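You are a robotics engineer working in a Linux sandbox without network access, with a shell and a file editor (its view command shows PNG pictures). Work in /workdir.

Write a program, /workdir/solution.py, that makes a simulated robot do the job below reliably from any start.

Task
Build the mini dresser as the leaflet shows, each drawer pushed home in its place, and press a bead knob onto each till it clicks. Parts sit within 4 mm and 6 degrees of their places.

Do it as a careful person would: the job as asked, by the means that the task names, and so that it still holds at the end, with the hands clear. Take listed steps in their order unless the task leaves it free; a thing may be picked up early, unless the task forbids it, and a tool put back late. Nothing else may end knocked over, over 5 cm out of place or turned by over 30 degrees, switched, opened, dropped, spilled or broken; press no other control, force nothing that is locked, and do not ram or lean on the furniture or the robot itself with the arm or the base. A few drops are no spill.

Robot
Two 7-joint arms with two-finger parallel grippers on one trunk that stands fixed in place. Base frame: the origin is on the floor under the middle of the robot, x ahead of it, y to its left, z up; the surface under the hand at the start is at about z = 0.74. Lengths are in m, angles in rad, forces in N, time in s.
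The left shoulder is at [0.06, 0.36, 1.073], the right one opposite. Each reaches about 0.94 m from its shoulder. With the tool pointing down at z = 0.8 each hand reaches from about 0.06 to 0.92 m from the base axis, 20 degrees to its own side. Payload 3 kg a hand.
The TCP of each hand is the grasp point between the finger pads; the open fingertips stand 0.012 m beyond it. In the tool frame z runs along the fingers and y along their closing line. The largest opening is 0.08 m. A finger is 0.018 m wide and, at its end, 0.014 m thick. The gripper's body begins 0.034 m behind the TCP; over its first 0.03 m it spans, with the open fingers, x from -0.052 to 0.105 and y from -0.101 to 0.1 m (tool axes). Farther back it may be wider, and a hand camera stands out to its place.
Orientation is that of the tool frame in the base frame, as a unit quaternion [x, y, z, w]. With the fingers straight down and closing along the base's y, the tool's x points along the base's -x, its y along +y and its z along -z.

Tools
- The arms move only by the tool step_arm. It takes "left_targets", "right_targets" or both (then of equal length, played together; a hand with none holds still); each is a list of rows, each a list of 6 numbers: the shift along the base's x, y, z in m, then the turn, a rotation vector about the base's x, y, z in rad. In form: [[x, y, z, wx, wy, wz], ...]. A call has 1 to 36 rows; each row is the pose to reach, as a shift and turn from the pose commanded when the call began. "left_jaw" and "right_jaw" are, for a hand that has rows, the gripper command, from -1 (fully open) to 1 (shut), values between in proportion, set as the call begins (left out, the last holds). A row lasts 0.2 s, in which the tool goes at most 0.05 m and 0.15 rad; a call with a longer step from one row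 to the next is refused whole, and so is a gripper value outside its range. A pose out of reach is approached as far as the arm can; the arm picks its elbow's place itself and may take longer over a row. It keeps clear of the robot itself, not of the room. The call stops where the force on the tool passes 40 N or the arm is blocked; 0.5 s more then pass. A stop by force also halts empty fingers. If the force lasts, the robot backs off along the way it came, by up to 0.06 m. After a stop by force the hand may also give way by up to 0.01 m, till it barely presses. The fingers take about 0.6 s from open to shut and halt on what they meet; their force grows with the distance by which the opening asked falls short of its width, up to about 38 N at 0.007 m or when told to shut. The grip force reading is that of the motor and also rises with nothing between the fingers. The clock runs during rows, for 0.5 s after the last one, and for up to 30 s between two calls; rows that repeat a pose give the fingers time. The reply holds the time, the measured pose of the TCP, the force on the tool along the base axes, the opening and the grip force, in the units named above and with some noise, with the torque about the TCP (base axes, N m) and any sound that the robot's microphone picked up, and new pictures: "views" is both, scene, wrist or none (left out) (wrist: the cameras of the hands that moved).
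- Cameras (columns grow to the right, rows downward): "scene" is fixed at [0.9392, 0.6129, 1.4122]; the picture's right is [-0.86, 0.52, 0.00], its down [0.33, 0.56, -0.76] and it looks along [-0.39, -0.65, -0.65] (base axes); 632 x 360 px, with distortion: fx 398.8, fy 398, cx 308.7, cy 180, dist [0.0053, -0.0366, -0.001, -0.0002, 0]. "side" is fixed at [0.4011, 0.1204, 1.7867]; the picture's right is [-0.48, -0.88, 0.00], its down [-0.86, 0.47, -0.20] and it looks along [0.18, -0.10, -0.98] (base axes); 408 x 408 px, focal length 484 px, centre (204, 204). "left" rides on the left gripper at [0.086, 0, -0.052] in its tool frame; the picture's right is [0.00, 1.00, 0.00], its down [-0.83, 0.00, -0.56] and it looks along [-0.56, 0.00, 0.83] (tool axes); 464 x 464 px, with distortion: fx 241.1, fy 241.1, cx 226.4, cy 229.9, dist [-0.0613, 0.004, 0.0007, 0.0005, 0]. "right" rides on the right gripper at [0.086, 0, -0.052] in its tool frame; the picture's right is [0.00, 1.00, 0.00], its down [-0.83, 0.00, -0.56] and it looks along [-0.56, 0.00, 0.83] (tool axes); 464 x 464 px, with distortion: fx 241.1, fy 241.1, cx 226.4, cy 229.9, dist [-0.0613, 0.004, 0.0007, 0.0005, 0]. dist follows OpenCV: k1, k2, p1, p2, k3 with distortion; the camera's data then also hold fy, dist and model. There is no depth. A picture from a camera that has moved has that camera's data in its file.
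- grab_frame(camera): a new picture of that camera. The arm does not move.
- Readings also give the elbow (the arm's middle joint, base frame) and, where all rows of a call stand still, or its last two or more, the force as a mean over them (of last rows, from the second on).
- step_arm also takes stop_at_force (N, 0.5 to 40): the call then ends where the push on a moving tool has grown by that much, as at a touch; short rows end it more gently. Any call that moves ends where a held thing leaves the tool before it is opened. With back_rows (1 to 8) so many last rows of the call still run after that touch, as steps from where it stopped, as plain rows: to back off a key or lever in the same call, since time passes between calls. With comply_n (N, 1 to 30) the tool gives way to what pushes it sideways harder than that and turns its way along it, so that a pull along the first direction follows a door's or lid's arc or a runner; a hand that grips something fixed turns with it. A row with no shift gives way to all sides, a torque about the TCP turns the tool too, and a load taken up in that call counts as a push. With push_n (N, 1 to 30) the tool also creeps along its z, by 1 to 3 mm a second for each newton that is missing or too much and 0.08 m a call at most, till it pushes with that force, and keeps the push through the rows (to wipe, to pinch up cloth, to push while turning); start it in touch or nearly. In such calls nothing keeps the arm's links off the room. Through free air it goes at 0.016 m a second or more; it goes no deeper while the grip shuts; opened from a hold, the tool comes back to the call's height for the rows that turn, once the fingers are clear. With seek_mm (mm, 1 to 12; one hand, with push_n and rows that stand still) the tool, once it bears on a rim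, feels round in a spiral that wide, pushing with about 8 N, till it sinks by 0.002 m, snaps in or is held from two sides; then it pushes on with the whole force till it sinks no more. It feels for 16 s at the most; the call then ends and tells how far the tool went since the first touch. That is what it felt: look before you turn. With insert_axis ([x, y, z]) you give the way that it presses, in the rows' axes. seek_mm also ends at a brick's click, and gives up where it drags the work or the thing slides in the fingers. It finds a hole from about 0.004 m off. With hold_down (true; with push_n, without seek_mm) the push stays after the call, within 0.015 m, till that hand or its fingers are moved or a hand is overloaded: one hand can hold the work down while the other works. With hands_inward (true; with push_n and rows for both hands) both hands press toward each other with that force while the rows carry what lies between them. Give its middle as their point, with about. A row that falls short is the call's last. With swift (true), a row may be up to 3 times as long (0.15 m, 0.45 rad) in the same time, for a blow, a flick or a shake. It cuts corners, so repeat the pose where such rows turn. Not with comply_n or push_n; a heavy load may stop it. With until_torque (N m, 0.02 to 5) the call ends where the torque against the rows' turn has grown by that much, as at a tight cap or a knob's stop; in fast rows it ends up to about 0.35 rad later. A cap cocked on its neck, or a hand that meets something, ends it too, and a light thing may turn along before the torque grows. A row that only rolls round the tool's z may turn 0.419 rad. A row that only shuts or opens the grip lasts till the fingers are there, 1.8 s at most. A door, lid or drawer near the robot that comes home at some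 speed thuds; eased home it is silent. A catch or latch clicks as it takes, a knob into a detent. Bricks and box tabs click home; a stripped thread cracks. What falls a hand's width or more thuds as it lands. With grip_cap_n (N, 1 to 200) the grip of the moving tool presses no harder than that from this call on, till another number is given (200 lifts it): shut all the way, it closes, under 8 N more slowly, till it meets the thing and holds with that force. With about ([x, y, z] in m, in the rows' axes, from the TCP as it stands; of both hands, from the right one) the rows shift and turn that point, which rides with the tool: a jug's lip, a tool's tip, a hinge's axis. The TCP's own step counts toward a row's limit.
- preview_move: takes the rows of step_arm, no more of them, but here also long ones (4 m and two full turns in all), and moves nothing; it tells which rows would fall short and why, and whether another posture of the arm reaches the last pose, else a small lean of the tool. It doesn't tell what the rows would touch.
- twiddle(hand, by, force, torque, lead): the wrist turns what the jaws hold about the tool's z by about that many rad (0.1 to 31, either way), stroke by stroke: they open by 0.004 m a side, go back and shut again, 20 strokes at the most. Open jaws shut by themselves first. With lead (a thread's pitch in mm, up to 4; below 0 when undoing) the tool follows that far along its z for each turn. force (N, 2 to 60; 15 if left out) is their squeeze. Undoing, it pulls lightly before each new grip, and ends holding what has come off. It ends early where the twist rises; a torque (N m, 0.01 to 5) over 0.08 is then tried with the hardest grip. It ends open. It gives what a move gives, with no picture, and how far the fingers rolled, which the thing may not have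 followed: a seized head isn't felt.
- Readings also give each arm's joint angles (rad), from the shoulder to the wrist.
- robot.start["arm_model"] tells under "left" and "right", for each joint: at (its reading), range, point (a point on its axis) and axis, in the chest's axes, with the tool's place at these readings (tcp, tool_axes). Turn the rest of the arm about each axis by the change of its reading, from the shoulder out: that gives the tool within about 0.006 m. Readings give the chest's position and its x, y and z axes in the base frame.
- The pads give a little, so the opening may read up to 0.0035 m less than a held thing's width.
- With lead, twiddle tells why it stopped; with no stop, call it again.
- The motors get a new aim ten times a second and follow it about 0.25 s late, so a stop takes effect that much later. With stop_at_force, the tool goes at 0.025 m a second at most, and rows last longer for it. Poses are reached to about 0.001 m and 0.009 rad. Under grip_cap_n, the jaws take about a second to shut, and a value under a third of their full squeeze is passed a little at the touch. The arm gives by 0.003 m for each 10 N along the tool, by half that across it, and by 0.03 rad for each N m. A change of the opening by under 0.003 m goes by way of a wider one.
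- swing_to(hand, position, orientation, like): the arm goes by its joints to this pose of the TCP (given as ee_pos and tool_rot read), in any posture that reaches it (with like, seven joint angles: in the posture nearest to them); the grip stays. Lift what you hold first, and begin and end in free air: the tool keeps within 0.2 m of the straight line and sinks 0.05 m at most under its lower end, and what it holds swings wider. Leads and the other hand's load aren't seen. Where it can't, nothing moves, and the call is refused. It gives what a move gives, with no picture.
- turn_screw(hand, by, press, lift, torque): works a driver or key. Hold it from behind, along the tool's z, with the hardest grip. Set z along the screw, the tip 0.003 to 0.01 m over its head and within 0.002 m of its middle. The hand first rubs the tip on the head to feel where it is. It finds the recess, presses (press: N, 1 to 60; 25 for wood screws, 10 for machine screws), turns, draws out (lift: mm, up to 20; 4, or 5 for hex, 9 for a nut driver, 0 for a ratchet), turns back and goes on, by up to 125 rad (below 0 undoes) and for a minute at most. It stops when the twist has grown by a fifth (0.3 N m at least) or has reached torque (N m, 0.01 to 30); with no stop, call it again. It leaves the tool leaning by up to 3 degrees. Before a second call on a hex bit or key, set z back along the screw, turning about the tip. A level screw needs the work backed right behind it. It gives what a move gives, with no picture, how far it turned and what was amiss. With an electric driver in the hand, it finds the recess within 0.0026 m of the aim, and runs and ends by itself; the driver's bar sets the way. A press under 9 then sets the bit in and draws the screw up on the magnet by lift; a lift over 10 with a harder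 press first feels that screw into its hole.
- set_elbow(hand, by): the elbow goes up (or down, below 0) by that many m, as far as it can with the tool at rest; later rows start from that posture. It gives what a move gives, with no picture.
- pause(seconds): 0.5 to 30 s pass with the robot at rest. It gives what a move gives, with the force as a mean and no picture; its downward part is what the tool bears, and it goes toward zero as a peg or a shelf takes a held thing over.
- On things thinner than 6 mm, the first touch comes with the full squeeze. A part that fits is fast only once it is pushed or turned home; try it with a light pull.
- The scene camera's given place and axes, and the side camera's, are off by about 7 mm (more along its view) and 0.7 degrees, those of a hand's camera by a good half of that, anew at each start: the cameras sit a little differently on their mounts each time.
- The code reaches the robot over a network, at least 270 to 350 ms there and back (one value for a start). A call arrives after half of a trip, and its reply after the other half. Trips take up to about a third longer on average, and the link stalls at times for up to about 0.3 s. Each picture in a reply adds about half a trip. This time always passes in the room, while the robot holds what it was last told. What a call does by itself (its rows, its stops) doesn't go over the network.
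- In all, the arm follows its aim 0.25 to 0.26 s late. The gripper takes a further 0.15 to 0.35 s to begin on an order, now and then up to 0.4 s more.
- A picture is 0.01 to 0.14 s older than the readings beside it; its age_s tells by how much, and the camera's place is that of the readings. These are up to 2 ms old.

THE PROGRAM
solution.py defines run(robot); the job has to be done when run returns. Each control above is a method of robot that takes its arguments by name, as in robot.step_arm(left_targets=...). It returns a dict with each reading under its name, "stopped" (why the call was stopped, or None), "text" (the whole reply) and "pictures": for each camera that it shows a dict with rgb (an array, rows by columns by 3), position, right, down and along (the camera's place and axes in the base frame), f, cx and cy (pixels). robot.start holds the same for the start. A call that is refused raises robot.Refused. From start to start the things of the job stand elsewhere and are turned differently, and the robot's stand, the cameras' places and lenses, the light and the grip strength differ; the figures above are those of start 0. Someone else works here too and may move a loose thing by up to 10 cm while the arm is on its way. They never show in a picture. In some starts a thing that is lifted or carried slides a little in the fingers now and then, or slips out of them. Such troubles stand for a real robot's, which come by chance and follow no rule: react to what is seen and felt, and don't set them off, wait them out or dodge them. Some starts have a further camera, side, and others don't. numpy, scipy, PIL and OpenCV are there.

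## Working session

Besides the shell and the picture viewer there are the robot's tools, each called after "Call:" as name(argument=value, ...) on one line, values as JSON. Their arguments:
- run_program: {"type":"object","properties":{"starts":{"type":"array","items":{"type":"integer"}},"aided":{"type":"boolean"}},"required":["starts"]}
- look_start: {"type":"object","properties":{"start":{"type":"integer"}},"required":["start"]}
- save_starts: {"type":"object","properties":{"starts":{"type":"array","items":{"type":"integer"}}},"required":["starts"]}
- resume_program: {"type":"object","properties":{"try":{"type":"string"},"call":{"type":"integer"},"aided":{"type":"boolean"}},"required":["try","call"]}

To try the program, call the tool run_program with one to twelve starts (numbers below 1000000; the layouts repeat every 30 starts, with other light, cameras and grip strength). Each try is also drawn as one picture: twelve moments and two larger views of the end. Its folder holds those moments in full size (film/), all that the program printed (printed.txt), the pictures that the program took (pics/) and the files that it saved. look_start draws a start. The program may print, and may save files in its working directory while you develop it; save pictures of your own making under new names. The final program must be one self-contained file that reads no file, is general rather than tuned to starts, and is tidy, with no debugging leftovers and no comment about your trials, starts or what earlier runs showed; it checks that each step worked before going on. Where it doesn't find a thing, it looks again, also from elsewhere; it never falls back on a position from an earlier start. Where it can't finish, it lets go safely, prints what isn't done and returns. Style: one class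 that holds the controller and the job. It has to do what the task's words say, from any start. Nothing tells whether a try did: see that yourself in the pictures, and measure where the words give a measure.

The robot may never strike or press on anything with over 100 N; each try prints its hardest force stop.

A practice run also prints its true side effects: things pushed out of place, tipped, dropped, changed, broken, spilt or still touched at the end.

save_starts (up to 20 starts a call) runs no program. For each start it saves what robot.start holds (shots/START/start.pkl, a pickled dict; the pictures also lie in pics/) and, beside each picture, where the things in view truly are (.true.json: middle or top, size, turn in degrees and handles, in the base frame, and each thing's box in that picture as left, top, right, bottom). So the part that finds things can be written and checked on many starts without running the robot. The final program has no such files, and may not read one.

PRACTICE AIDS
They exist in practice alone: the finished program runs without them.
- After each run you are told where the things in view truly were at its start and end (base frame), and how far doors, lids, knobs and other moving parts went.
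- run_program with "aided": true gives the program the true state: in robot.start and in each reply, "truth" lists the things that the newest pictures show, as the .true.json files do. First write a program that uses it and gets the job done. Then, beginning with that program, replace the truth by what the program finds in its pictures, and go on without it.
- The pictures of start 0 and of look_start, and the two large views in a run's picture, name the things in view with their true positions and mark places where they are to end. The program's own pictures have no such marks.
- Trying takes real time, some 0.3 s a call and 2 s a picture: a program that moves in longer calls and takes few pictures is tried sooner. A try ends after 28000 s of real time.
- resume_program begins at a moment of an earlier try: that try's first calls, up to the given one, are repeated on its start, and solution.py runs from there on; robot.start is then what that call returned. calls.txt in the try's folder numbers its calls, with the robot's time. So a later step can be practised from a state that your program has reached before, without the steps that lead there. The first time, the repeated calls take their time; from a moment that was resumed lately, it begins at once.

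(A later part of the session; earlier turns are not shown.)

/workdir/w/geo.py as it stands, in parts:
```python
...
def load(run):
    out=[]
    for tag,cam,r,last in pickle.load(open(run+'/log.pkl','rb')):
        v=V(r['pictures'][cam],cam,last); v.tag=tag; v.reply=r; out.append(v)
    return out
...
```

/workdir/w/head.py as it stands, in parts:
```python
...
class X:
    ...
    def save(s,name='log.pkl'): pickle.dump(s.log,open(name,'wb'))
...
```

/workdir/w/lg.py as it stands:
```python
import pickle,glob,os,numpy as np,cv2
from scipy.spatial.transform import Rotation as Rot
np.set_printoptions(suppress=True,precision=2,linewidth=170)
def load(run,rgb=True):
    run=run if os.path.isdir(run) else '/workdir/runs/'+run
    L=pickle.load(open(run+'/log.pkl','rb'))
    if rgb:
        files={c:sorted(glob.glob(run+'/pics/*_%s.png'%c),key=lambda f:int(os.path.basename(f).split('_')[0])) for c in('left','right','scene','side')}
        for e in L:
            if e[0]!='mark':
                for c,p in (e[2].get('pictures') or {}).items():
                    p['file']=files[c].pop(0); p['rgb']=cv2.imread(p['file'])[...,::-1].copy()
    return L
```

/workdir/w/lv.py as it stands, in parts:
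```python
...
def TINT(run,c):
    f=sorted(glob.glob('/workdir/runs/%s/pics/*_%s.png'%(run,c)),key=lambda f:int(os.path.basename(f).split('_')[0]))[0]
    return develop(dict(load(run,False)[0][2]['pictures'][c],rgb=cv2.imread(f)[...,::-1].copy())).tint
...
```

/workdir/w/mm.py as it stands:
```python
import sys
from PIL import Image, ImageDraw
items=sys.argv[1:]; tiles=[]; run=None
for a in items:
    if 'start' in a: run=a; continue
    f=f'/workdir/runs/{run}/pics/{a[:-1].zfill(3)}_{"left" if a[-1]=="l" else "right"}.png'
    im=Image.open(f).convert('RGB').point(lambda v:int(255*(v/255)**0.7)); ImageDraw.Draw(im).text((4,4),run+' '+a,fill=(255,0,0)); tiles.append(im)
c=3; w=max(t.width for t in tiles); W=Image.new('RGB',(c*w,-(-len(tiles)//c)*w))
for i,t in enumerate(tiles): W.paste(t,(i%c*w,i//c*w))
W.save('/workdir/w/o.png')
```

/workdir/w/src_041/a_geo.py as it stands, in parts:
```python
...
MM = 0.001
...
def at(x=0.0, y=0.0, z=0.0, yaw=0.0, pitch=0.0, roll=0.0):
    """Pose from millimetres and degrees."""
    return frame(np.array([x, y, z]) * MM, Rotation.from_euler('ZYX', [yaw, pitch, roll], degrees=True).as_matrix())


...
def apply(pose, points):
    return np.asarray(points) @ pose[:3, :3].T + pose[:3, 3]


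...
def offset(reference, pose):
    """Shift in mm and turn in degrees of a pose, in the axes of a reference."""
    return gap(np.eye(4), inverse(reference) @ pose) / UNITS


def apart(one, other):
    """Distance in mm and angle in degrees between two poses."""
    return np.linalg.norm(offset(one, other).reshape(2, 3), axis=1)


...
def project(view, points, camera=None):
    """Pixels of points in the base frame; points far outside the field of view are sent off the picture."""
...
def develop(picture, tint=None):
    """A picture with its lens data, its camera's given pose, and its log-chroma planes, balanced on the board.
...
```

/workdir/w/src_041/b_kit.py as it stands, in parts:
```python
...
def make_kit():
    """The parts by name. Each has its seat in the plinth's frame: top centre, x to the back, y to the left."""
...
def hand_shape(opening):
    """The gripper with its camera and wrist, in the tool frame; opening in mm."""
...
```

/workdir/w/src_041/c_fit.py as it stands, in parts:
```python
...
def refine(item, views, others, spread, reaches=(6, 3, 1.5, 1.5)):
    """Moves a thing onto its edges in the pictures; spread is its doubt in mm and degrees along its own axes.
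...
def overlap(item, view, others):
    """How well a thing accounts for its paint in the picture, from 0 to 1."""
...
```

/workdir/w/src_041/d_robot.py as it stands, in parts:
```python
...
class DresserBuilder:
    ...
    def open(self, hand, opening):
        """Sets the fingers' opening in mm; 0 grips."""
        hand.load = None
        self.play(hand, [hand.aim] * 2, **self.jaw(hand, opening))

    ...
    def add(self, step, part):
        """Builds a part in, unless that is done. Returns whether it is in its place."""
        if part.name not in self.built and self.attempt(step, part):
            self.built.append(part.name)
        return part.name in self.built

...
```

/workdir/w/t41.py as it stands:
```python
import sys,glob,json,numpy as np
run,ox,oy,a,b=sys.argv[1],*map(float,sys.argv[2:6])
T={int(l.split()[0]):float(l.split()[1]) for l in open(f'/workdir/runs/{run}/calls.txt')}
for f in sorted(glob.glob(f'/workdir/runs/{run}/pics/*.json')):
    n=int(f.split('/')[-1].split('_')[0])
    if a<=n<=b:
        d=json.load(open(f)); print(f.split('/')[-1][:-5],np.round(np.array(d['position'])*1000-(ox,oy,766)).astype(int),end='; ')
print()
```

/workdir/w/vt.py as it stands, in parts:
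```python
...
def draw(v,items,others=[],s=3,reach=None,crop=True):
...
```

View /workdir/w/o.png

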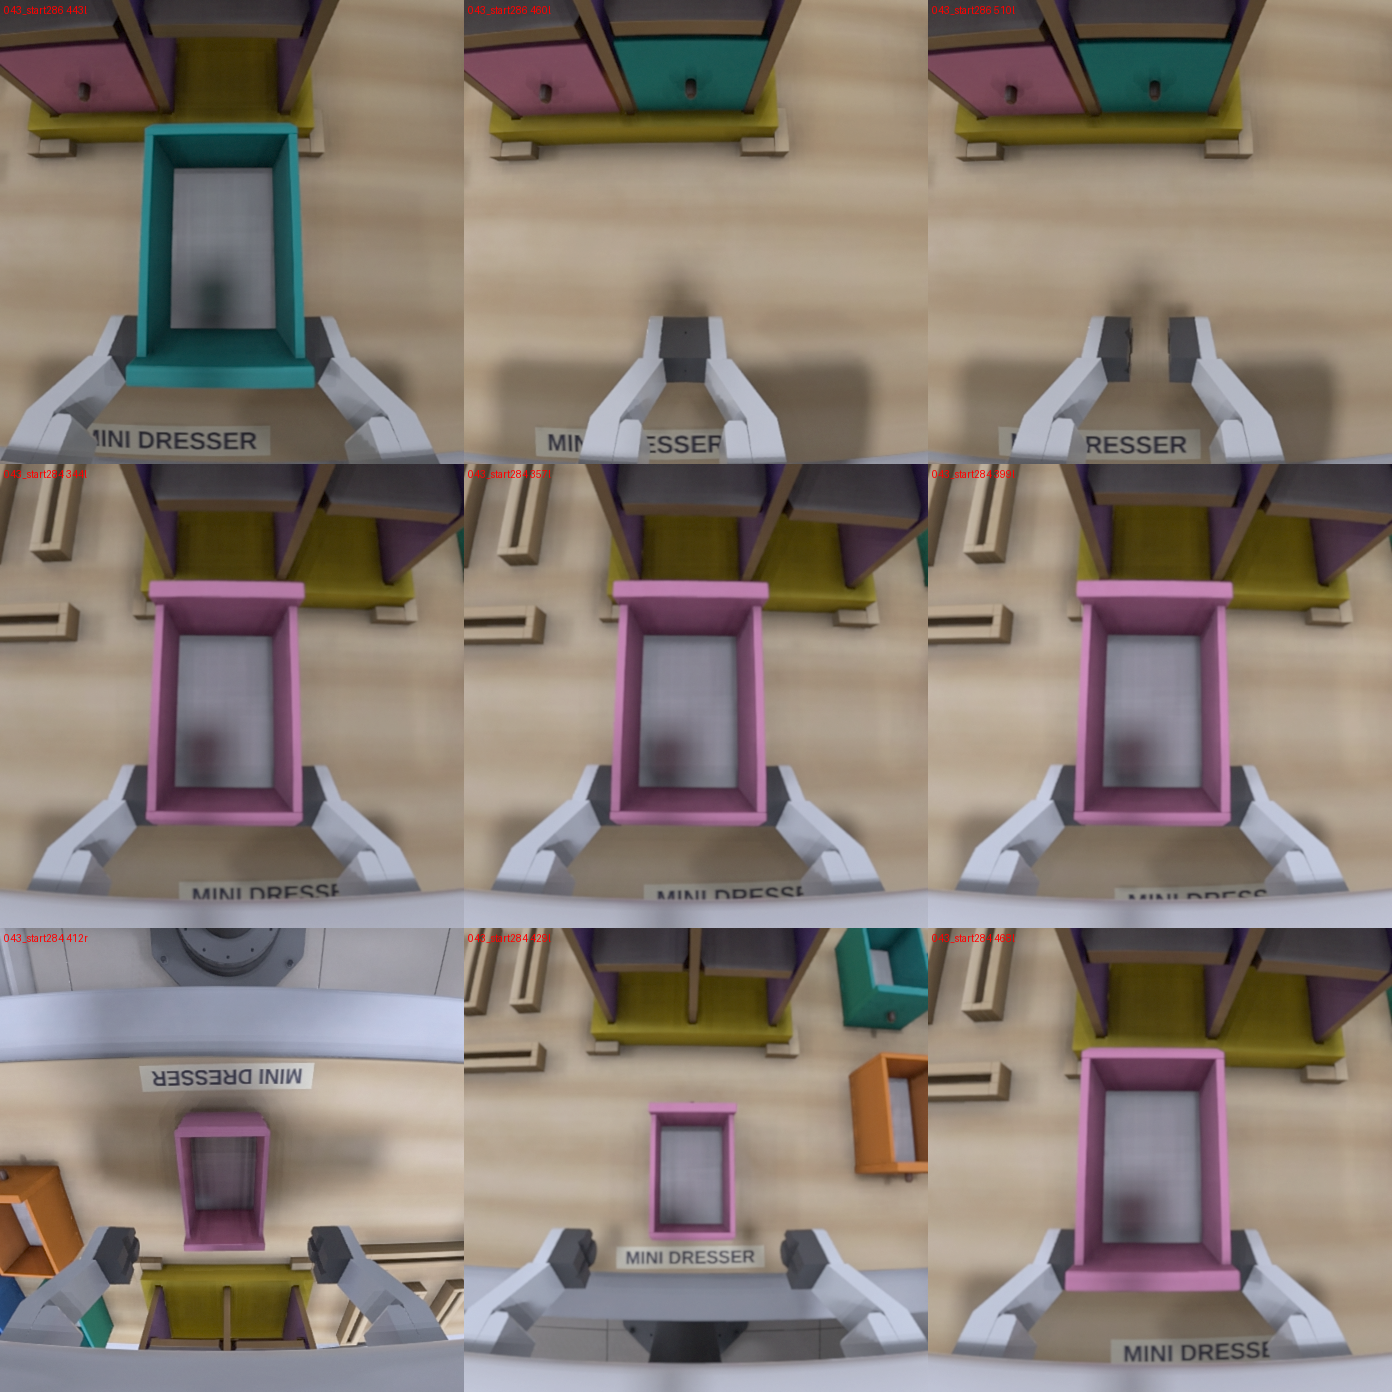

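```bash
cd /workdir/runs && python ../w/t41.py 042_start278 735 95 470 600; python ../w/mm.py 043_start284 312r 315r 335l 043_start290 475l 501l 523l; cat ../w/lv.py
```

```text
492_left [-118   31  161]; 497_right [ -78 -244  122]; 514_left [-162    1  168]; 524_left [-123  -30  172]; 531_right [-269   -2  239]; 534_right [-277   -1  122]; 552_left [-161    0  166]; 561_left [-122  -30  172]; 586_left [-117  -30  161]; 590_right [-268 -329  112]; 
# lv.py run [regex of step] [-a all calls] [-f fits]
import sys,re
from vt import *
np.set_printoptions(suppress=True,precision=1,linewidth=200,formatter={'float':lambda x:'%.1f'%x})
def extra(t): return ' | '.join(l for l in t.split('\n') if not l.startswith(('left_','right_','chest','time_s','stops so far','left joints','right joints'))).replace('the force on the tool changed by as much as was asked','TOUCH').split('; the commanded')[0]
def show(run,pat='.',allc=False,fits=False):
    L=load(run,False); step='survey'; n=-1; P=np.eye(4); K=make_kit(); truth=None
    for e in L:
        if e[0]!='mark':
            n+=1; r=e[2]
            if r.get('pictures'): truth=r.get('truth')
            if not re.search(pat,step): continue
            t=r.get('refused') or extra(r.get('text',''))
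            if e[0]=='step_arm':
                h='left' if 'left_targets' in e[1] else 'right'
                if 'refused' in r: print('  #%d'%n,t); continue
                if allc or (t and 'TOUCH' not in t) :
                    T=frame(r[h+'_ee_pos'],Rot.from_quat(r[h+'_tool_rot']).as_matrix())
                    print('  #%d %.0fs %s r%d'%(n,r['time_s'],h[0],len(e[1][h+'_targets'])),coordinates(inverse(P)@T,-70 if h=='left' else 70),'F',np.array(r[h+'_wrist_force']),'w%.1f'%(r[h+'_gripper_width']*1e3),t[:230],('q '+str(np.round(r[h+'_joint angles'],2).tolist())) if t and 'TOUCH' not in t and 'heard' not in t else '')
            elif e[0]=='preview_move' and 'short' in t: print('  #%d preview'%n,t[:200])
            continue
        a=e[2]
        if a[0]=='step': step=a[1]
        if a[0] in('cal','fit') and a[1]=='plinth' and a[3] is not None: P=a[3]
        if not re.search(pat,step): continue
        if a[0] in('aim','view','anchor','short','mount'): continue
        if a[0] in('fit','spot','cal'):
            if fits or a[4]<0.4 or a[0]=='spot':
                ref=P@K[a[1]].seat; o=offset(ref,a[3]); tr=''
                if truth:
                    c=apply(a[3],(K[a[1]].corners.min(0)+K[a[1]].corners.max(0))/2); t=min(truth,key=lambda t:np.linalg.norm(t['centre']-c)); tr='err %s'%((c-t['centre'])*1e3)
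                print('   %s %s %.2f v%s'%(a[0],a[1],a[4],a[5]),'seat' if abs(o[:3]).max()<120 else 'at',o if abs(o[:3]).max()<120 else offset(P,a[3]),tr)
        else: print(('#%d '%n if a[0]=='step' else '   ')+' '.join(str(np.array(x)).replace('\n','') if not isinstance(x,(str,float,np.floating)) else ('%.2f'%x if not isinstance(x,str) else x) for x in a))
@lru_cache(None)
def TINT(run,c):
    f=sorted(glob.glob('/workdir/runs/%s/pics/*_%s.png'%(run,c)),key=lambda f:int(os.path.basename(f).split('_')[0]))[0]
    return develop(dict(load(run,False)[0][2]['pictures'][c],rgb=cv2.imread(f)[...,::-1].copy())).tint
def pic(run,num,name=None,reach=None,s=2,kind=None):
    L=load(run,False); K=make_kit(); files={c:sorted(glob.glob('/workdir/runs/%s/pics/*_%s.png'%(run,c)),key=lambda f:int(os.path.basename(f).split('_')[0])) for c in('left','right')}
    pics={}; V=None; best=None
    for e in L:
        if e[0]!='mark':
            for c,p in (e[2].get('pictures') or {}).items():
                if c in files: pics[c]=(p,files[c].pop(0))
        elif e[2][0]=='view' and e[2][1]==num:
            a=e[2]; p,f=pics[a[2]]; p=dict(p,rgb=cv2.imread(f)[...,::-1].copy()); V=develop(p,TINT(run,a[2])); V.raw=p['rgb']; V.camera=a[3]; V.file=f
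            for pose,o in a[4]: b=copy(hand_shape(round(o))); b.pose=pose; V.blind.append(b)
        elif e[2][0]=='anchor' and e[2][1]==num: V.camera=e[2][2]
        elif e[2][0] in('fit','spot','cal') and num in e[2][5] and (name is None or e[2][1]==name): best=e[2]
    if best:
        for k,p in best[6].items(): K[k].pose=p
        it=K[best[1]]; it.pose=best[3]; it.prior=best[2]
        return V,it,[k for k in K.values() if k.pose is not None and k is not it]
    return V,None,[]
def over(run,num,name=None,s=2,half=None,gain=1):
    V,it,oth=pic(run,num,name)
    im=draw(V,[it],oth,s=s) if it else cv2.resize(V.raw,None,fx=s,fy=s)
    if gain!=1: im=(255*(im/255.)**(1/gain)).astype(np.uint8)
    if half:
        c=np.clip(project(V,it.pose[None,:3,3])[0].astype(int),half,464-half); im=im[(c[1]-half)*s:(c[1]+half)*s,(c[0]-half)*s:(c[0]+half)*s]
    return im[::-1,::-1]
if __name__=='__main__':
    A=[a for a in sys.argv[1:] if a[0]!='-']
    show(A[0],A[1] if A[1:] else '.','-a' in sys.argv,'-f' in sys.argv)
```

View /workdir/w/o.png

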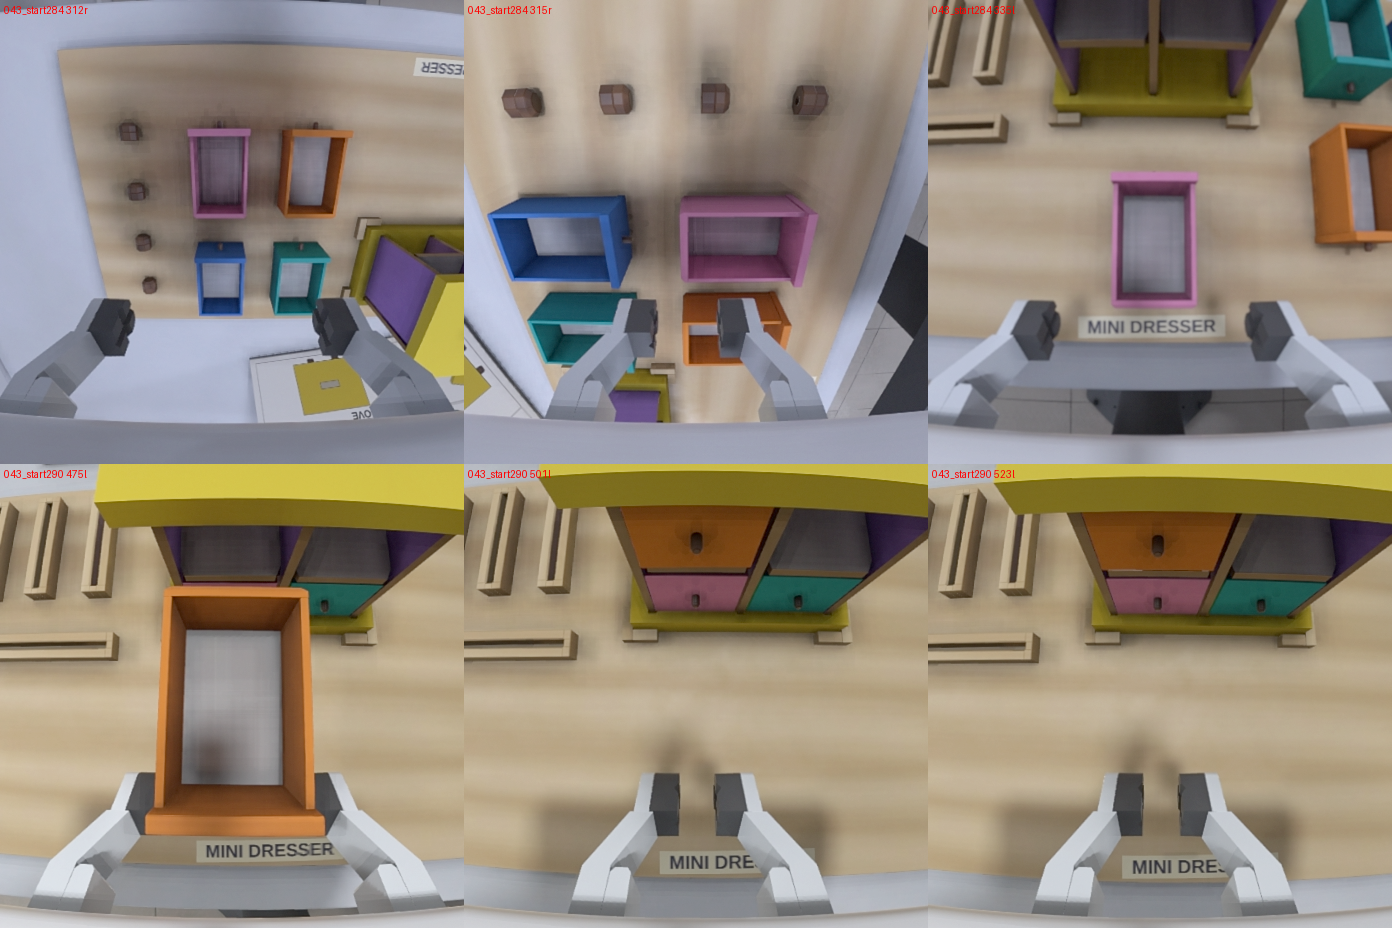

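```bash
cd /workdir/w && cat vt.py | head -40; nproc; ls ../runs | sed 's/_.*//' | sort | uniq -c | tail -14 | tr '\n' ' '; ls ../runs/039_start246
```

```text
from lg import *
for _f in('a_geo','b_kit','c_fit'): exec(compile(open('/workdir/w/src/%s.py'%_f).read(),_f,'exec'))
def views(run):
    L=load(run); out=[]; tag='start'; O=None; last=None
    for e in L:
        if e[0]=='mark':
            if e[2][0]=='tag': tag=e[2][1]
            if e[2][0]=='O': O=e[2][1]
            continue
        if 'time_s' in e[2]: last=e[2]
        for c,p in (e[2].get('pictures') or {}).items():
            v=develop(p); v.hand=c; v.tag=tag; v.truth=e[2].get('truth'); v.raw=p['rgb']; v.last=last; v.file=p['file']; out.append(v)
    return out,O
def draw(v,items,others=[],s=3,reach=None,crop=True):
    im=cv2.resize(v.raw,None,fx=s,fy=s,interpolation=cv2.INTER_CUBIC); allp=[]
    for it in items:
        loc,px,n,cnt=find_edges(v,it,[o for o in others+items if o is not it],reach or 1.5)
        if not len(loc): continue
        q=project(v,apply(it.pose,loc)); allp.append(q)
        for a,b in zip(q,px):
            cv2.circle(im,tuple(((a+.5)*s*16-8).astype(int)),12,(255,0,0),-1,cv2.LINE_AA,4)
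            if reach: cv2.circle(im,tuple(((b+.5)*s*16-8).astype(int)),12,(0,255,255),-1,cv2.LINE_AA,4)
    return im
def ortho(v,o,a,b,ra,rb,res=0.2):
    A,B=np.meshgrid(np.arange(ra[0],ra[1],res),np.arange(rb[0],rb[1],res))
    uv=project(v,(np.array(o)+MM*(A[...,None]*np.array(a)+B[...,None]*np.array(b))).reshape(-1,3)).reshape(*A.shape,2).astype(np.float32)
    im=cv2.remap(v.raw,uv,None,cv2.INTER_CUBIC)
    for t in np.arange(np.ceil(ra[0]/10)*10,ra[1],10):
        u=int(round((t-ra[0])/res)); im[::5,u:u+1]=255; cv2.putText(im,'%d'%t,(u+1,10),0,0.35,(255,0,0),1)
    for t in np.arange(np.ceil(rb[0]/10)*10,rb[1],10):
        u=int(round((t-rb[0])/res)); im[u:u+1,::5]=255; cv2.putText(im,'%d'%t,(1,u-1),0,0.35,(255,0,0),1)
    return im
def save(n,im): cv2.imwrite(n,np.ascontiguousarray(im[...,::-1]))
def calib(vv,pl,others=[],sp=None):
    spread=np.r_[[4*MM]*3,[0.8*DEG]*3,20*MM,20*MM,2*MM,0,0,5*DEG] if sp is None else sp
    x=np.zeros(12); P0=pl.pose.copy()
    for reach in(16,8,4,2,1.5):
        pl.pose=P0@twist(x[6:])
        for v in vv: v.camera=v.given@twist(x[:6])
        E=[find_edges(v,pl,others,reach) for v in vv]
2
      8 024       8 025       4 026      12 027       8 034       3 035       4 036       2 037      12 038      12 039      12 040       6 041      12 042      12 043 calls.txt
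film
film.png
log.pkl
pics
printed.txt
solution.py
```

```bash
cd /workdir/w && cat > ev.py <<'E'
from lv import *
def events(run, want):
    """yields (mark, views, item, others, plinth pose) for fit/spot marks"""
    L=load(run,False); files={c:sorted(glob.glob('/workdir/runs/%s/pics/*_%s.png'%(run,c)),key=lambda f:int(os.path.basename(f).split('_')[0])) for c in('left','right')}
    pics={}; VS={}; cache={}
    def get(n):
        if n not in cache:
            (p,f),a,cam=VS[n]; p=dict(p,rgb=cv2.imread(f)[...,::-1].copy()); V=develop(p,TINT(run,a[2])); V.raw=p['rgb']; V.file=f; V.hand=a[2]; V.number=n; V.hands=a[4]
            for pose,o in a[4]: b=copy(hand_shape(round(o))); b.pose=pose; V.blind.append(b)
            if len(cache)>3: cache.clear()
            cache[n]=V
        cache[n].camera=VS[n][2]; return cache[n]
    for e in L:
        if e[0]!='mark':
            for c,p in (e[2].get('pictures') or {}).items():
                if c in files and files[c]: pics[c]=(p,files[c].pop(0))
        elif e[2][0]=='view': a=e[2]; VS[a[1]]=[pics[a[2]],a,a[3]]
        elif e[2][0]=='anchor': VS[e[2][1]][2]=e[2][2]
        elif e[2][0] in('fit','spot') and want(e[2]):
            m=e[2]; K=make_kit()
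            for k,p in m[6].items(): K[k].pose=p
            it=K[m[1]]; it.pose=m[3]
            yield m,[get(n) for n in m[5]],it,[k for k in K.values() if k.pose is not None and k is not it],K['plinth'].pose
def runs(*nums): return [os.path.basename(os.path.dirname(f)) for n in nums for f in sorted(glob.glob('/workdir/runs/%03d_*/log.pkl'%n))]
def fit(it,V,oth,spread,reaches=(6,3,1.5,1.5)): return refine(it,V,oth,np.array(spread),reaches)*max(overlap(it,v,oth) for v in V)
E
cat > t42.py <<'E'
from ev import *
from collections import defaultdict
R=defaultdict(list)
for run in runs(*map(int,sys.argv[1:])):
    seen=set()
    for m,V,it,oth,P in events(run,lambda m:'drawer' in m[1] and m[4]>0):
        if (m[1],V[0].number) in seen: continue
        seen.add((m[1],V[0].number))
        o=offset(P@it.seat,m[3])
        if o[0]>-60 and abs(o[1])<10: continue
        kind=m[0]+' '+V[0].hand+(' held' if offset(P,m[3])[2]>10 else '')
        a=fit(it,V,oth,(5,5,1,0.5,0.5,5))
        it.pose=m[3]@at(8,yaw=180); b=fit(it,V,oth,(5,5,1,0.5,0.5,5))
        it.pose=it.pose@at(8,yaw=180); c=fit(it,V,oth,(5,5,1,0.5,0.5,5))
        R[kind].append((a,b,c,apart(it.pose,m[3])[0],run,V[0].number,m[1]))
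for k,v in R.items():
    A=np.array([x[:4] for x in v]); print(k,len(v),'true',np.percentile(A[:,0]*100,(0,10,50)),'flip',np.percentile(A[:,1]*100,(50,90,100)),'margin',np.percentile((A[:,0]-A[:,1])*100,(0,10,50)),'back margin',np.percentile((A[:,2]-A[:,1])*100,(0,10,50)),'err',A[:,3].max().round(1))
    for x in sorted(v,key=lambda x:min(x[0],x[2])-x[1])[:3]: print('    ','%.2f %.2f %.2f %.1f'%x[:4],*x[4:])
E
(OMP_NUM_THREADS=1 python t42.py 38 > f1.txt &  OMP_NUM_THREADS=1 python t42.py 39 > f2.txt; wait); cat f1.txt f2.txt
```

```text
spot right 50 true [44.2 51.0 73.0] flip [48.2 57.1 62.0] margin [1.8 7.5 23.0] back margin [3.1 6.7 20.7] err 1.1
     0.53 0.51 0.54 0.2 038_start234 54 pink drawer
     0.49 0.46 0.50 0.3 038_start241 55 pink drawer
     0.48 0.44 0.48 0.2 038_start242 51 pink drawer
fit right 66 true [0.3 59.5 71.0] flip [43.7 57.1 60.9] margin [-0.3 12.8 25.2] back margin [-0.4 12.6 25.2] err 6.3
     0.00 0.01 0.00 0.9 038_start236 56 pink drawer
     0.00 0.00 0.00 2.8 038_start242 65 blue drawer
     0.64 0.59 0.64 0.3 038_start236 62 teal drawer
fit left 51 true [0.9 63.6 71.2] flip [55.8 60.2 61.2] margin [-0.3 8.3 16.4] back margin [-0.2 7.5 15.2] err 0.3
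     0.01 0.01 0.01 0.3 038_start234 65 orange drawer
     0.62 0.58 0.63 0.0 038_start235 65 orange drawer
     0.67 0.60 0.66 0.2 038_start236 58 pink drawer
fit left held 51 true [3.3 54.6 59.2] flip [48.7 57.7 60.1] margin [-8.5 -0.1 10.3] back margin [-2.7 1.2 10.0] err 1.8
     0.50 0.59 0.65 0.8 038_start238 65 orange drawer
     0.56 0.54 0.51 0.3 038_start242 63 orange drawer
     0.54 0.56 0.55 0.2 038_start244 56 pink drawer
spot left 1 true [68.5 68.5 68.5] flip [58.9 58.9 58.9] margin [9.6 9.6 9.6] back margin [9.0 9.0 9.0] err 0.3
     0.69 0.59 0.68 0.3 038_start239 60 pink drawer
spot right 49 true [45.3 52.6 71.7] flip [48.2 56.3 62.7] margin [3.5 9.2 20.6] back margin [3.5 8.3 18.7] err 1.0
     0.53 0.49 0.53 0.2 039_start255 53 pink drawer
     0.48 0.41 0.48 0.1 039_start246 55 pink drawer
     0.61 0.51 0.58 0.2 039_start253 51 orange drawer
fit right 63 true [0.5 59.2 71.5] flip [44.2 56.3 60.2] margin [-0.2 14.6 25.6] back margin [0.7 13.5 25.7] err 3.5
     0.01 0.01 0.01 3.5 039_start253 60 teal drawer
     0.59 0.54 0.61 0.3 039_start248 66 teal drawer
     0.66 0.54 0.64 0.3 039_start246 61 teal drawer
fit left 51 true [1.4 65.5 72.0] flip [56.4 59.9 64.4] margin [-0.3 7.3 17.3] back margin [0.1 9.1 17.1] err 4.9
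     0.05 0.05 0.05 4.9 039_start248 61 pink drawer
     0.01 0.01 0.03 4.8 039_start254 67 pink drawer
     0.65 0.60 0.67 0.1 039_start249 73 blue drawer
fit left held 51 true [23.4 56.6 60.3] flip [51.6 58.4 62.0] margin [-7.6 -0.7 10.0] back margin [-8.2 1.6 9.1] err 3.9
     0.59 0.60 0.51 0.3 039_start257 59 pink drawer
     0.23 0.31 0.29 3.9 039_start249 66 orange drawer
     0.55 0.60 0.55 0.1 039_start248 72 orange drawer
spot left 1 true [76.4 76.4 76.4] flip [63.1 63.1 63.1] margin [13.3 13.3 13.3] back margin [14.0 14.0 14.0] err 0.4
     0.76 0.63 0.77 0.4 039_start249 55 pink drawer
```

```bash
cd /workdir/runs && python - <<'E'
from PIL import Image, ImageDraw
W=Image.new('RGB',(1440,400))
for i,n in enumerate((460,510,542)):
    im=Image.open(f'043_start286/pics/{n}_left.png').convert('RGB').point(lambda v:int(255*(v/255)**0.6)).crop((90,0,330,200)).resize((480,400),Image.LANCZOS)
    ImageDraw.Draw(im).text((4,380),str(n),fill=(255,0,0)); W.paste(im,(i*480,0))
W.save('../w/o.png')
E
sed -n 385,440p 043_start286/calls.txt | awk '{printf "%s:%s%s ", $1,$2,($4=="step_arm"?"":"("$4")")}'; cd ../w; python lv.py 039_start246 'teal drawer' -a | tail -42 | cut -c1-150
```

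```text
385:617.7 386:618.0(grab_frame) 387:618.6(preview_move) 388:619.6 389:622.4 390:624.0 391:625.0 392:627.1 393:628.4 394:629.6 395:629.9(grab_frame) 396:632.8 397:637.4 398:639.0 399:640.6 400:642.3 401:644.3 402:645.5 403:646.8 404:648.0 405:649.2 406:650.6 407:651.8 408:653.0 409:654.4 410:655.9 411:656.2(grab_frame) 412:657.8 413:659.9 414:661.1 415:662.3 416:664.1 417:665.3 418:666.5 419:667.7 420:668.9 421:670.1 422:671.4 423:672.8 424:674.0 425:675.2 426:676.4 427:677.6 428:679.0 429:680.2 430:681.5 431:682.9 432:684.1 433:685.3 434:686.5 435:687.7 436:689.1 437:690.3 438:691.5 439:692.8 440:694.0    fit right panel 0.11 v[63] seat [0.0 0.1 -0.2 -0.0 -0.1 -0.4] 
   sway teal drawer [-0.1 -0.3]
  #318 565s l r3 [-138.8 -30.3 27.4 -180.4 39.8 -0.5] F [0.3 -0.2 0.4] w53.3  
  #319 570s l r19 [-65.7 -30.2 27.0 -180.3 40.0 -0.3] F [-0.9 0.8 -1.6] w53.3  
   enter teal drawer [-22.9 -0.1 2.7 0.0 -0.1 0.2] [-0.9 0.8 -1.6]
  #320 571s l r2 [-65.4 -30.8 27.2 -180.3 40.0 -0.3] F [0.7 0.5 -0.2] w68.4  
  #321 573s l r3 [-96.5 -31.3 27.4 -180.3 40.0 -0.3] F [0.5 -0.2 0.3] w68.4  
  #322 574s l r1 [-93.2 -30.5 25.3 -179.7 40.0 0.0] F [0.0 0.1 0.0] w16.3  
  #323 576s l r6 [-70.7 -30.3 25.3 -179.7 40.0 0.0] F [0.1 1.6 -0.8] w16.3  
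   creep [3.6 -0.3 -1.0] [0.1 1.6 -0.8]
  #324 578s l r2 [-69.5 -30.4 24.6 -179.7 40.0 0.0] F [0.5 0.1 0.6] w16.3  
   creep [2.4 -0.2 -0.3] [0.5 0.1 0.6]
  #325 579s l r2 [-68.3 -30.3 24.6 -179.7 40.0 0.0] F [-0.1 0.9 -0.6] w16.3  
   creep [1.2 -0.2 -0.3] [-0.1 0.9 -0.6]
  #326 580s l r2 [-68.2 -30.4 24.6 -179.7 40.0 0.0] F [-1.2 -0.3 -0.3] w16.3  
   creep [1.1 -0.1 -0.3] [-1.2 -0.3 -0.3]
  #327 582s l r2 [-66.9 -30.5 23.7 -179.7 40.0 0.0] F [0.0 -0.6 -0.1] w16.3  
   creep [-0.2 -0.0 0.6] [-0.0 -0.6 -0.1]
  #328 583s l r2 [-66.8 -31.4 23.8 -180.3 40.0 -0.3] F [-0.4 -0.3 0.9] w3.3  
   creep [7.4 0.9 0.3] [-0.4 -0.3 0.9]
  #329 584s l r2 [-65.8 -30.6 23.8 -180.3 40.0 -0.3] F [-0.5 -0.8 0.0] w3.3  
   creep [6.4 0.1 0.3] [-0.5 -0.8 0.0]
  #330 586s l r2 [-65.0 -30.7 23.5 -180.3 40.0 -0.3] F [-0.1 -0.4 -0.8] w3.3  
   creep [5.6 0.2 0.6] [-0.1 -0.4 -0.8]
  #331 587s l r2 [-65.0 -30.7 23.5 -180.3 40.0 -0.3] F [-0.7 -0.5 0.1] w3.3  
   creep [5.6 0.2 0.6] [-0.7 -0.5 0.1]
  #332 588s l r2 [-63.4 -30.5 24.3 -180.3 40.0 -0.3] F [-0.2 -0.2 0.2] w3.3  
   creep [4.0 -0.1 -0.2] [-0.2 -0.2 0.2]
  #333 589s l r2 [-62.5 -29.4 23.9 -180.3 40.0 -0.3] F [-0.8 0.7 0.2] w3.3  
   creep [3.1 -1.2 0.2] [-0.8 0.7 0.2]
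  #334 591s l r2 [-61.4 -30.5 24.9 -180.3 40.0 -0.3] F [0.2 -0.2 0.1] w3.3  
   creep [2.0 -0.1 -0.8] [0.2 -0.2 0.1]
  #335 592s l r2 [-60.5 -30.6 23.7 -180.3 40.0 -0.3] F [1.0 -0.7 -0.5] w3.3  
   creep [1.1 0.0 0.4] [1.0 -0.7 -0.5]
  #336 593s l r2 [-60.6 -30.6 24.9 -180.3 40.0 -0.3] F [-0.8 0.2 -0.3] w3.3  
   creep [1.2 0.0 -0.8] [-0.8 0.2 -0.3]
  #337 594s l r2 [-59.6 -30.6 24.8 -180.5 40.0 -0.5] F [-0.5 -0.4 0.2] w3.3  
   creep [0.2 0.0 -0.7] [-0.5 -0.4 0.2]
   home teal drawer 0 [-0.5 -0.4 0.7 -0.2 0.0 -0.4] [-0.5 -0.4 0.2] 3.30
  #338 596s l r2 [-59.6 -30.7 24.8 -179.9 40.0 -0.0] F [-1.0 -0.3 0.0] w14.2  
  #339 597s l r3 [-90.0 -31.5 23.3 -179.9 40.0 -0.0] F [0.1 -0.1 -0.8] w14.2  
  #340 599s l r3 [-148.9 -30.1 28.3 -180.0 40.1 0.1] F [-0.2 -0.4 -0.7] w14.2  
```

View /workdir/w/o.png

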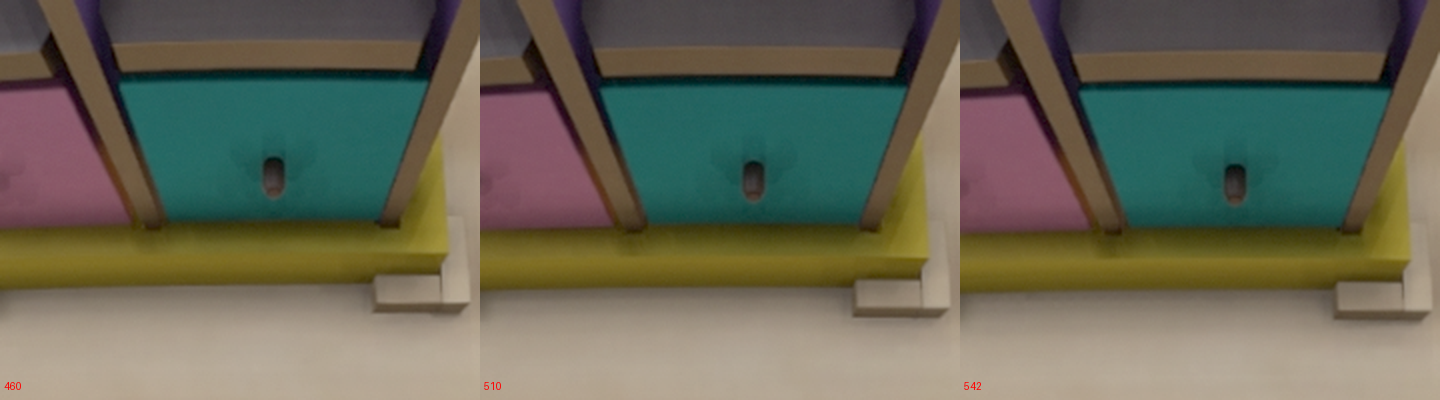

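```bash
cd /workdir/w && cat > t43.py <<'E'
from ev import *
R=[]
for run in runs(*map(int,sys.argv[1:])):
    seen=set()
    try:
      for m,V,it,oth,P in events(run,lambda m:'drawer' in m[1] and m[0]=='fit'):
        if (m[1],V[0].number) in seen or m[3] is None: continue
        seen.add((m[1],V[0].number))
        S=P@it.seat; o=offset(S,m[3])
        if not(o[0]>-60 and abs(o[1])<10) or abs(offset(P,V[0].hands[0][0])[0]+150)>4: continue
        out=[]
        for x in (0,-4,-8,-13):
            it.pose=S@at(x); s=fit(it,V,oth,(2,0.7,0.3,0.3,0.5,1)); out.append((s,offset(S,it.pose)[0]))
        best=max(out); wrong=max([s for s,x in out if abs(x-o[0])>1.5]+[0]); right=max([s for s,x in out if abs(x-o[0])<=1.5]+[0])
        R.append((right-wrong,right,o[0],best[1],run,V[0].number,m[1],' '.join('%.2f@%.1f'%t for t in out)))
    except Exception as e: print(run,repr(e)[:80])
A=np.array([r[:4] for r in R]); print(len(R),'margin',np.percentile(A[:,0]*100,(0,5,50)),'score',np.percentile(A[:,1]*100,(0,5,50)),'x',np.percentile(A[:,3],(0,5,50,95,100)))
for r in sorted(R)[:5]+[r for r in R if r[2]<-2]: print('  %.2f %.2f %.1f %.1f'%r[:4],*r[4:])
E
(OMP_NUM_THREADS=1 python t43.py 38 27 > f1.txt &  OMP_NUM_THREADS=1 python t43.py 39 34 35 > f2.txt; wait); cat f1.txt f2.txt
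```

```text
027_start222 KeyError('left')
027_start223 KeyError('left')
027_start224 KeyError('left')
027_start225 KeyError('left')
027_start226 KeyError('left')
027_start227 KeyError('left')
027_start228 KeyError('left')
027_start229 KeyError('left')
027_start230 KeyError('left')
027_start231 KeyError('left')
027_start232 KeyError('left')
027_start233 KeyError('left')
48 margin [-76.0 -68.7 34.0] score [0.0 0.0 72.9] x [-3.4 -3.2 -0.6 0.5 0.7]
  -0.76 0.00 -1.1 -2.9 038_start239 73 orange drawer 0.75@-2.9 0.76@-2.9 0.31@-8.7 0.48@-13.8
  -0.74 0.00 -1.1 -3.4 038_start244 66 orange drawer 0.74@-3.4 0.74@-3.4 0.37@-3.9 0.36@-13.7
  -0.69 0.00 -1.3 -3.0 038_start241 69 orange drawer 0.69@-3.0 0.69@-3.0 0.40@-8.6 0.43@-13.3
  -0.69 0.00 -0.9 -2.9 038_start237 65 orange drawer 0.68@-2.9 0.69@-2.9 0.26@-12.8 0.29@-12.9
  -0.67 0.00 -1.2 -3.1 038_start238 66 orange drawer 0.67@-3.1 0.67@-3.2 0.42@-9.0 0.45@-14.0
034_start1008 KeyError('left')
034_start1056 KeyError('left')
034_start1102 KeyError('left')
034_start1103 KeyError('left')
034_start1118 KeyError('left')
034_start223 KeyError('left')
034_start224 KeyError('left')
034_start6 KeyError('left')
035_start2 KeyError('left')
035_start6 KeyError('left')
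035_start8 KeyError('left')
48 margin [-74.3 -72.2 34.2] score [0.0 0.0 72.9] x [-3.3 -2.7 -0.4 0.4 1.6]
  -0.74 0.00 -0.1 -2.7 039_start248 73 orange drawer 0.74@-2.7 0.74@-2.7 0.26@-8.4 0.27@-13.1
  -0.73 0.00 -0.0 -2.7 039_start247 66 orange drawer 0.73@-2.7 0.73@-2.7 0.48@-4.7 0.36@-13.7
  -0.72 0.00 -0.5 -2.7 039_start251 65 orange drawer 0.72@-2.7 0.72@-2.8 0.36@-13.2 0.36@-13.2
  -0.72 0.00 -0.4 -2.4 039_start250 80 orange drawer 0.72@-2.4 0.72@-2.5 0.26@-8.0 0.34@-12.5
  -0.71 0.00 -1.3 -3.3 039_start254 79 orange drawer 0.60@-3.0 0.71@-3.3 0.48@-4.8 0.24@-13.9
```

```bash
cd /workdir/w && cat > t44.py <<'E'
from ev import *
ims=[]
for run in runs(*map(int,sys.argv[1:])):
    seen=set()
    for m,V,it,oth,P in events(run,lambda m:m[1]=='orange drawer' and m[0]=='fit'):
        if (m[1],V[0].number) in seen or m[3] is None: continue
        seen.add((m[1],V[0].number))
        S=P@it.seat; o=offset(S,m[3])
        if not(o[0]>-60 and abs(o[1])<10) or abs(offset(P,V[0].hands[0][0])[0]+150)>4: continue
        out=[]
        for x in (1,0,-0.5,-1,-1.5,-2):
            it.pose=S@at(x); s=fit(it,V,oth,(2,0.7,0.3,0.3,0.5,1),(2.5,1.5,1.5)); out.append((s,offset(S,it.pose)[0]))
            if x in(0,-2) and len(ims)<6:
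                c=project(V[0],apply(S,np.array([[-37.5,0,-5]])*MM))[0].astype(int); im=draw(V[0],[it],oth,s=3,reach=1.5)
                ims.append((255*(im[(c[1]-50)*3:(c[1]+50)*3,(c[0]-80)*3:(c[0]+80)*3]/255.)**0.65).astype(np.uint8))
        print(run,'prior %.1f logged %.2f@%.1f'%(offset(S,m[2])[0],m[4],o[0]),' '.join('%.2f@%.1f'%t for t in out),offset(S,it.pose))
save('o.png',np.hstack([np.vstack(ims[i:i+2]) for i in(0,2,4)]))
E
OMP_NUM_THREADS=1 python t44.py 38
```

```text
038_start234 prior -0.4 logged 0.45@-1.0 0.46@0.6 0.40@-0.2 0.47@-1.0 0.47@-1.0 0.22@-1.1 0.28@-2.4 [-2.4 0.1 0.0 0.1 0.3 -1.8]
038_start235 prior -0.2 logged 0.40@0.3 0.46@1.3 0.42@0.3 0.39@0.3 0.40@0.3 0.29@-1.9 0.49@-3.2 [-3.2 0.2 -0.1 0.0 0.2 -0.1]
038_start236 prior -0.3 logged 0.61@0.0 0.66@-0.0 0.59@0.1 0.62@0.0 0.60@0.0 0.64@-3.0 0.64@-3.0 [-3.0 0.3 0.1 0.0 0.2 -0.3]
038_start237 prior 0.0 logged 0.57@-0.9 0.37@0.8 0.55@-0.9 0.57@-0.9 0.58@-0.9 0.57@-0.9 0.63@-3.0 [-3.0 0.1 -0.3 0.1 -0.1 -0.2]
038_start238 prior -0.7 logged 0.53@-1.2 0.53@-0.1 0.67@-0.5 0.55@-0.4 0.69@-1.2 0.68@-1.2 0.67@-3.1 [-3.1 0.1 -0.2 -0.0 0.1 -0.0]
038_start239 prior -0.1 logged 0.33@-1.1 0.29@0.9 0.38@-0.8 0.71@-2.9 0.76@-2.9 0.76@-2.9 0.76@-2.9 [-2.9 -0.0 -0.2 0.0 0.1 -0.2]
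038_start240 prior -0.8 logged 0.64@-0.8 0.52@0.3 0.48@0.0 0.55@-1.0 0.59@-1.0 0.53@-1.0 0.53@-1.0 [-1.0 -0.6 -0.1 -0.1 -0.1 0.3]
038_start241 prior -0.5 logged 0.59@-1.3 0.61@-0.7 0.75@-1.3 0.77@-1.3 0.78@-1.3 0.68@-3.0 0.69@-3.0 [-3.0 0.2 0.0 0.1 -0.0 0.2]
038_start242 prior -0.1 logged 0.62@0.3 0.57@0.3 0.62@0.3 0.49@-1.5 0.52@-1.5 0.51@-1.5 0.66@-3.2 [-3.2 0.3 0.2 -0.0 0.2 -0.1]
038_start243 prior 0.4 logged 0.18@-0.5 0.45@0.7 0.45@0.5 0.51@-0.5 0.52@-0.5 0.48@-0.4 0.25@-1.9 [-1.9 -0.4 0.0 -0.0 0.1 0.2]
038_start244 prior -0.7 logged 0.73@-1.1 0.39@0.0 0.76@-1.5 0.76@-1.5 0.53@-1.4 0.51@-2.3 0.73@-3.4 [-3.4 0.4 0.3 -0.1 0.1 0.1]
038_start245 prior 0.5 logged 0.73@-0.5 0.65@0.2 0.70@-0.5 0.70@-0.4 0.68@-0.3 0.61@-2.9 0.60@-2.9 [-2.9 -0.0 -0.2 -0.0 0.0 -0.2]
```

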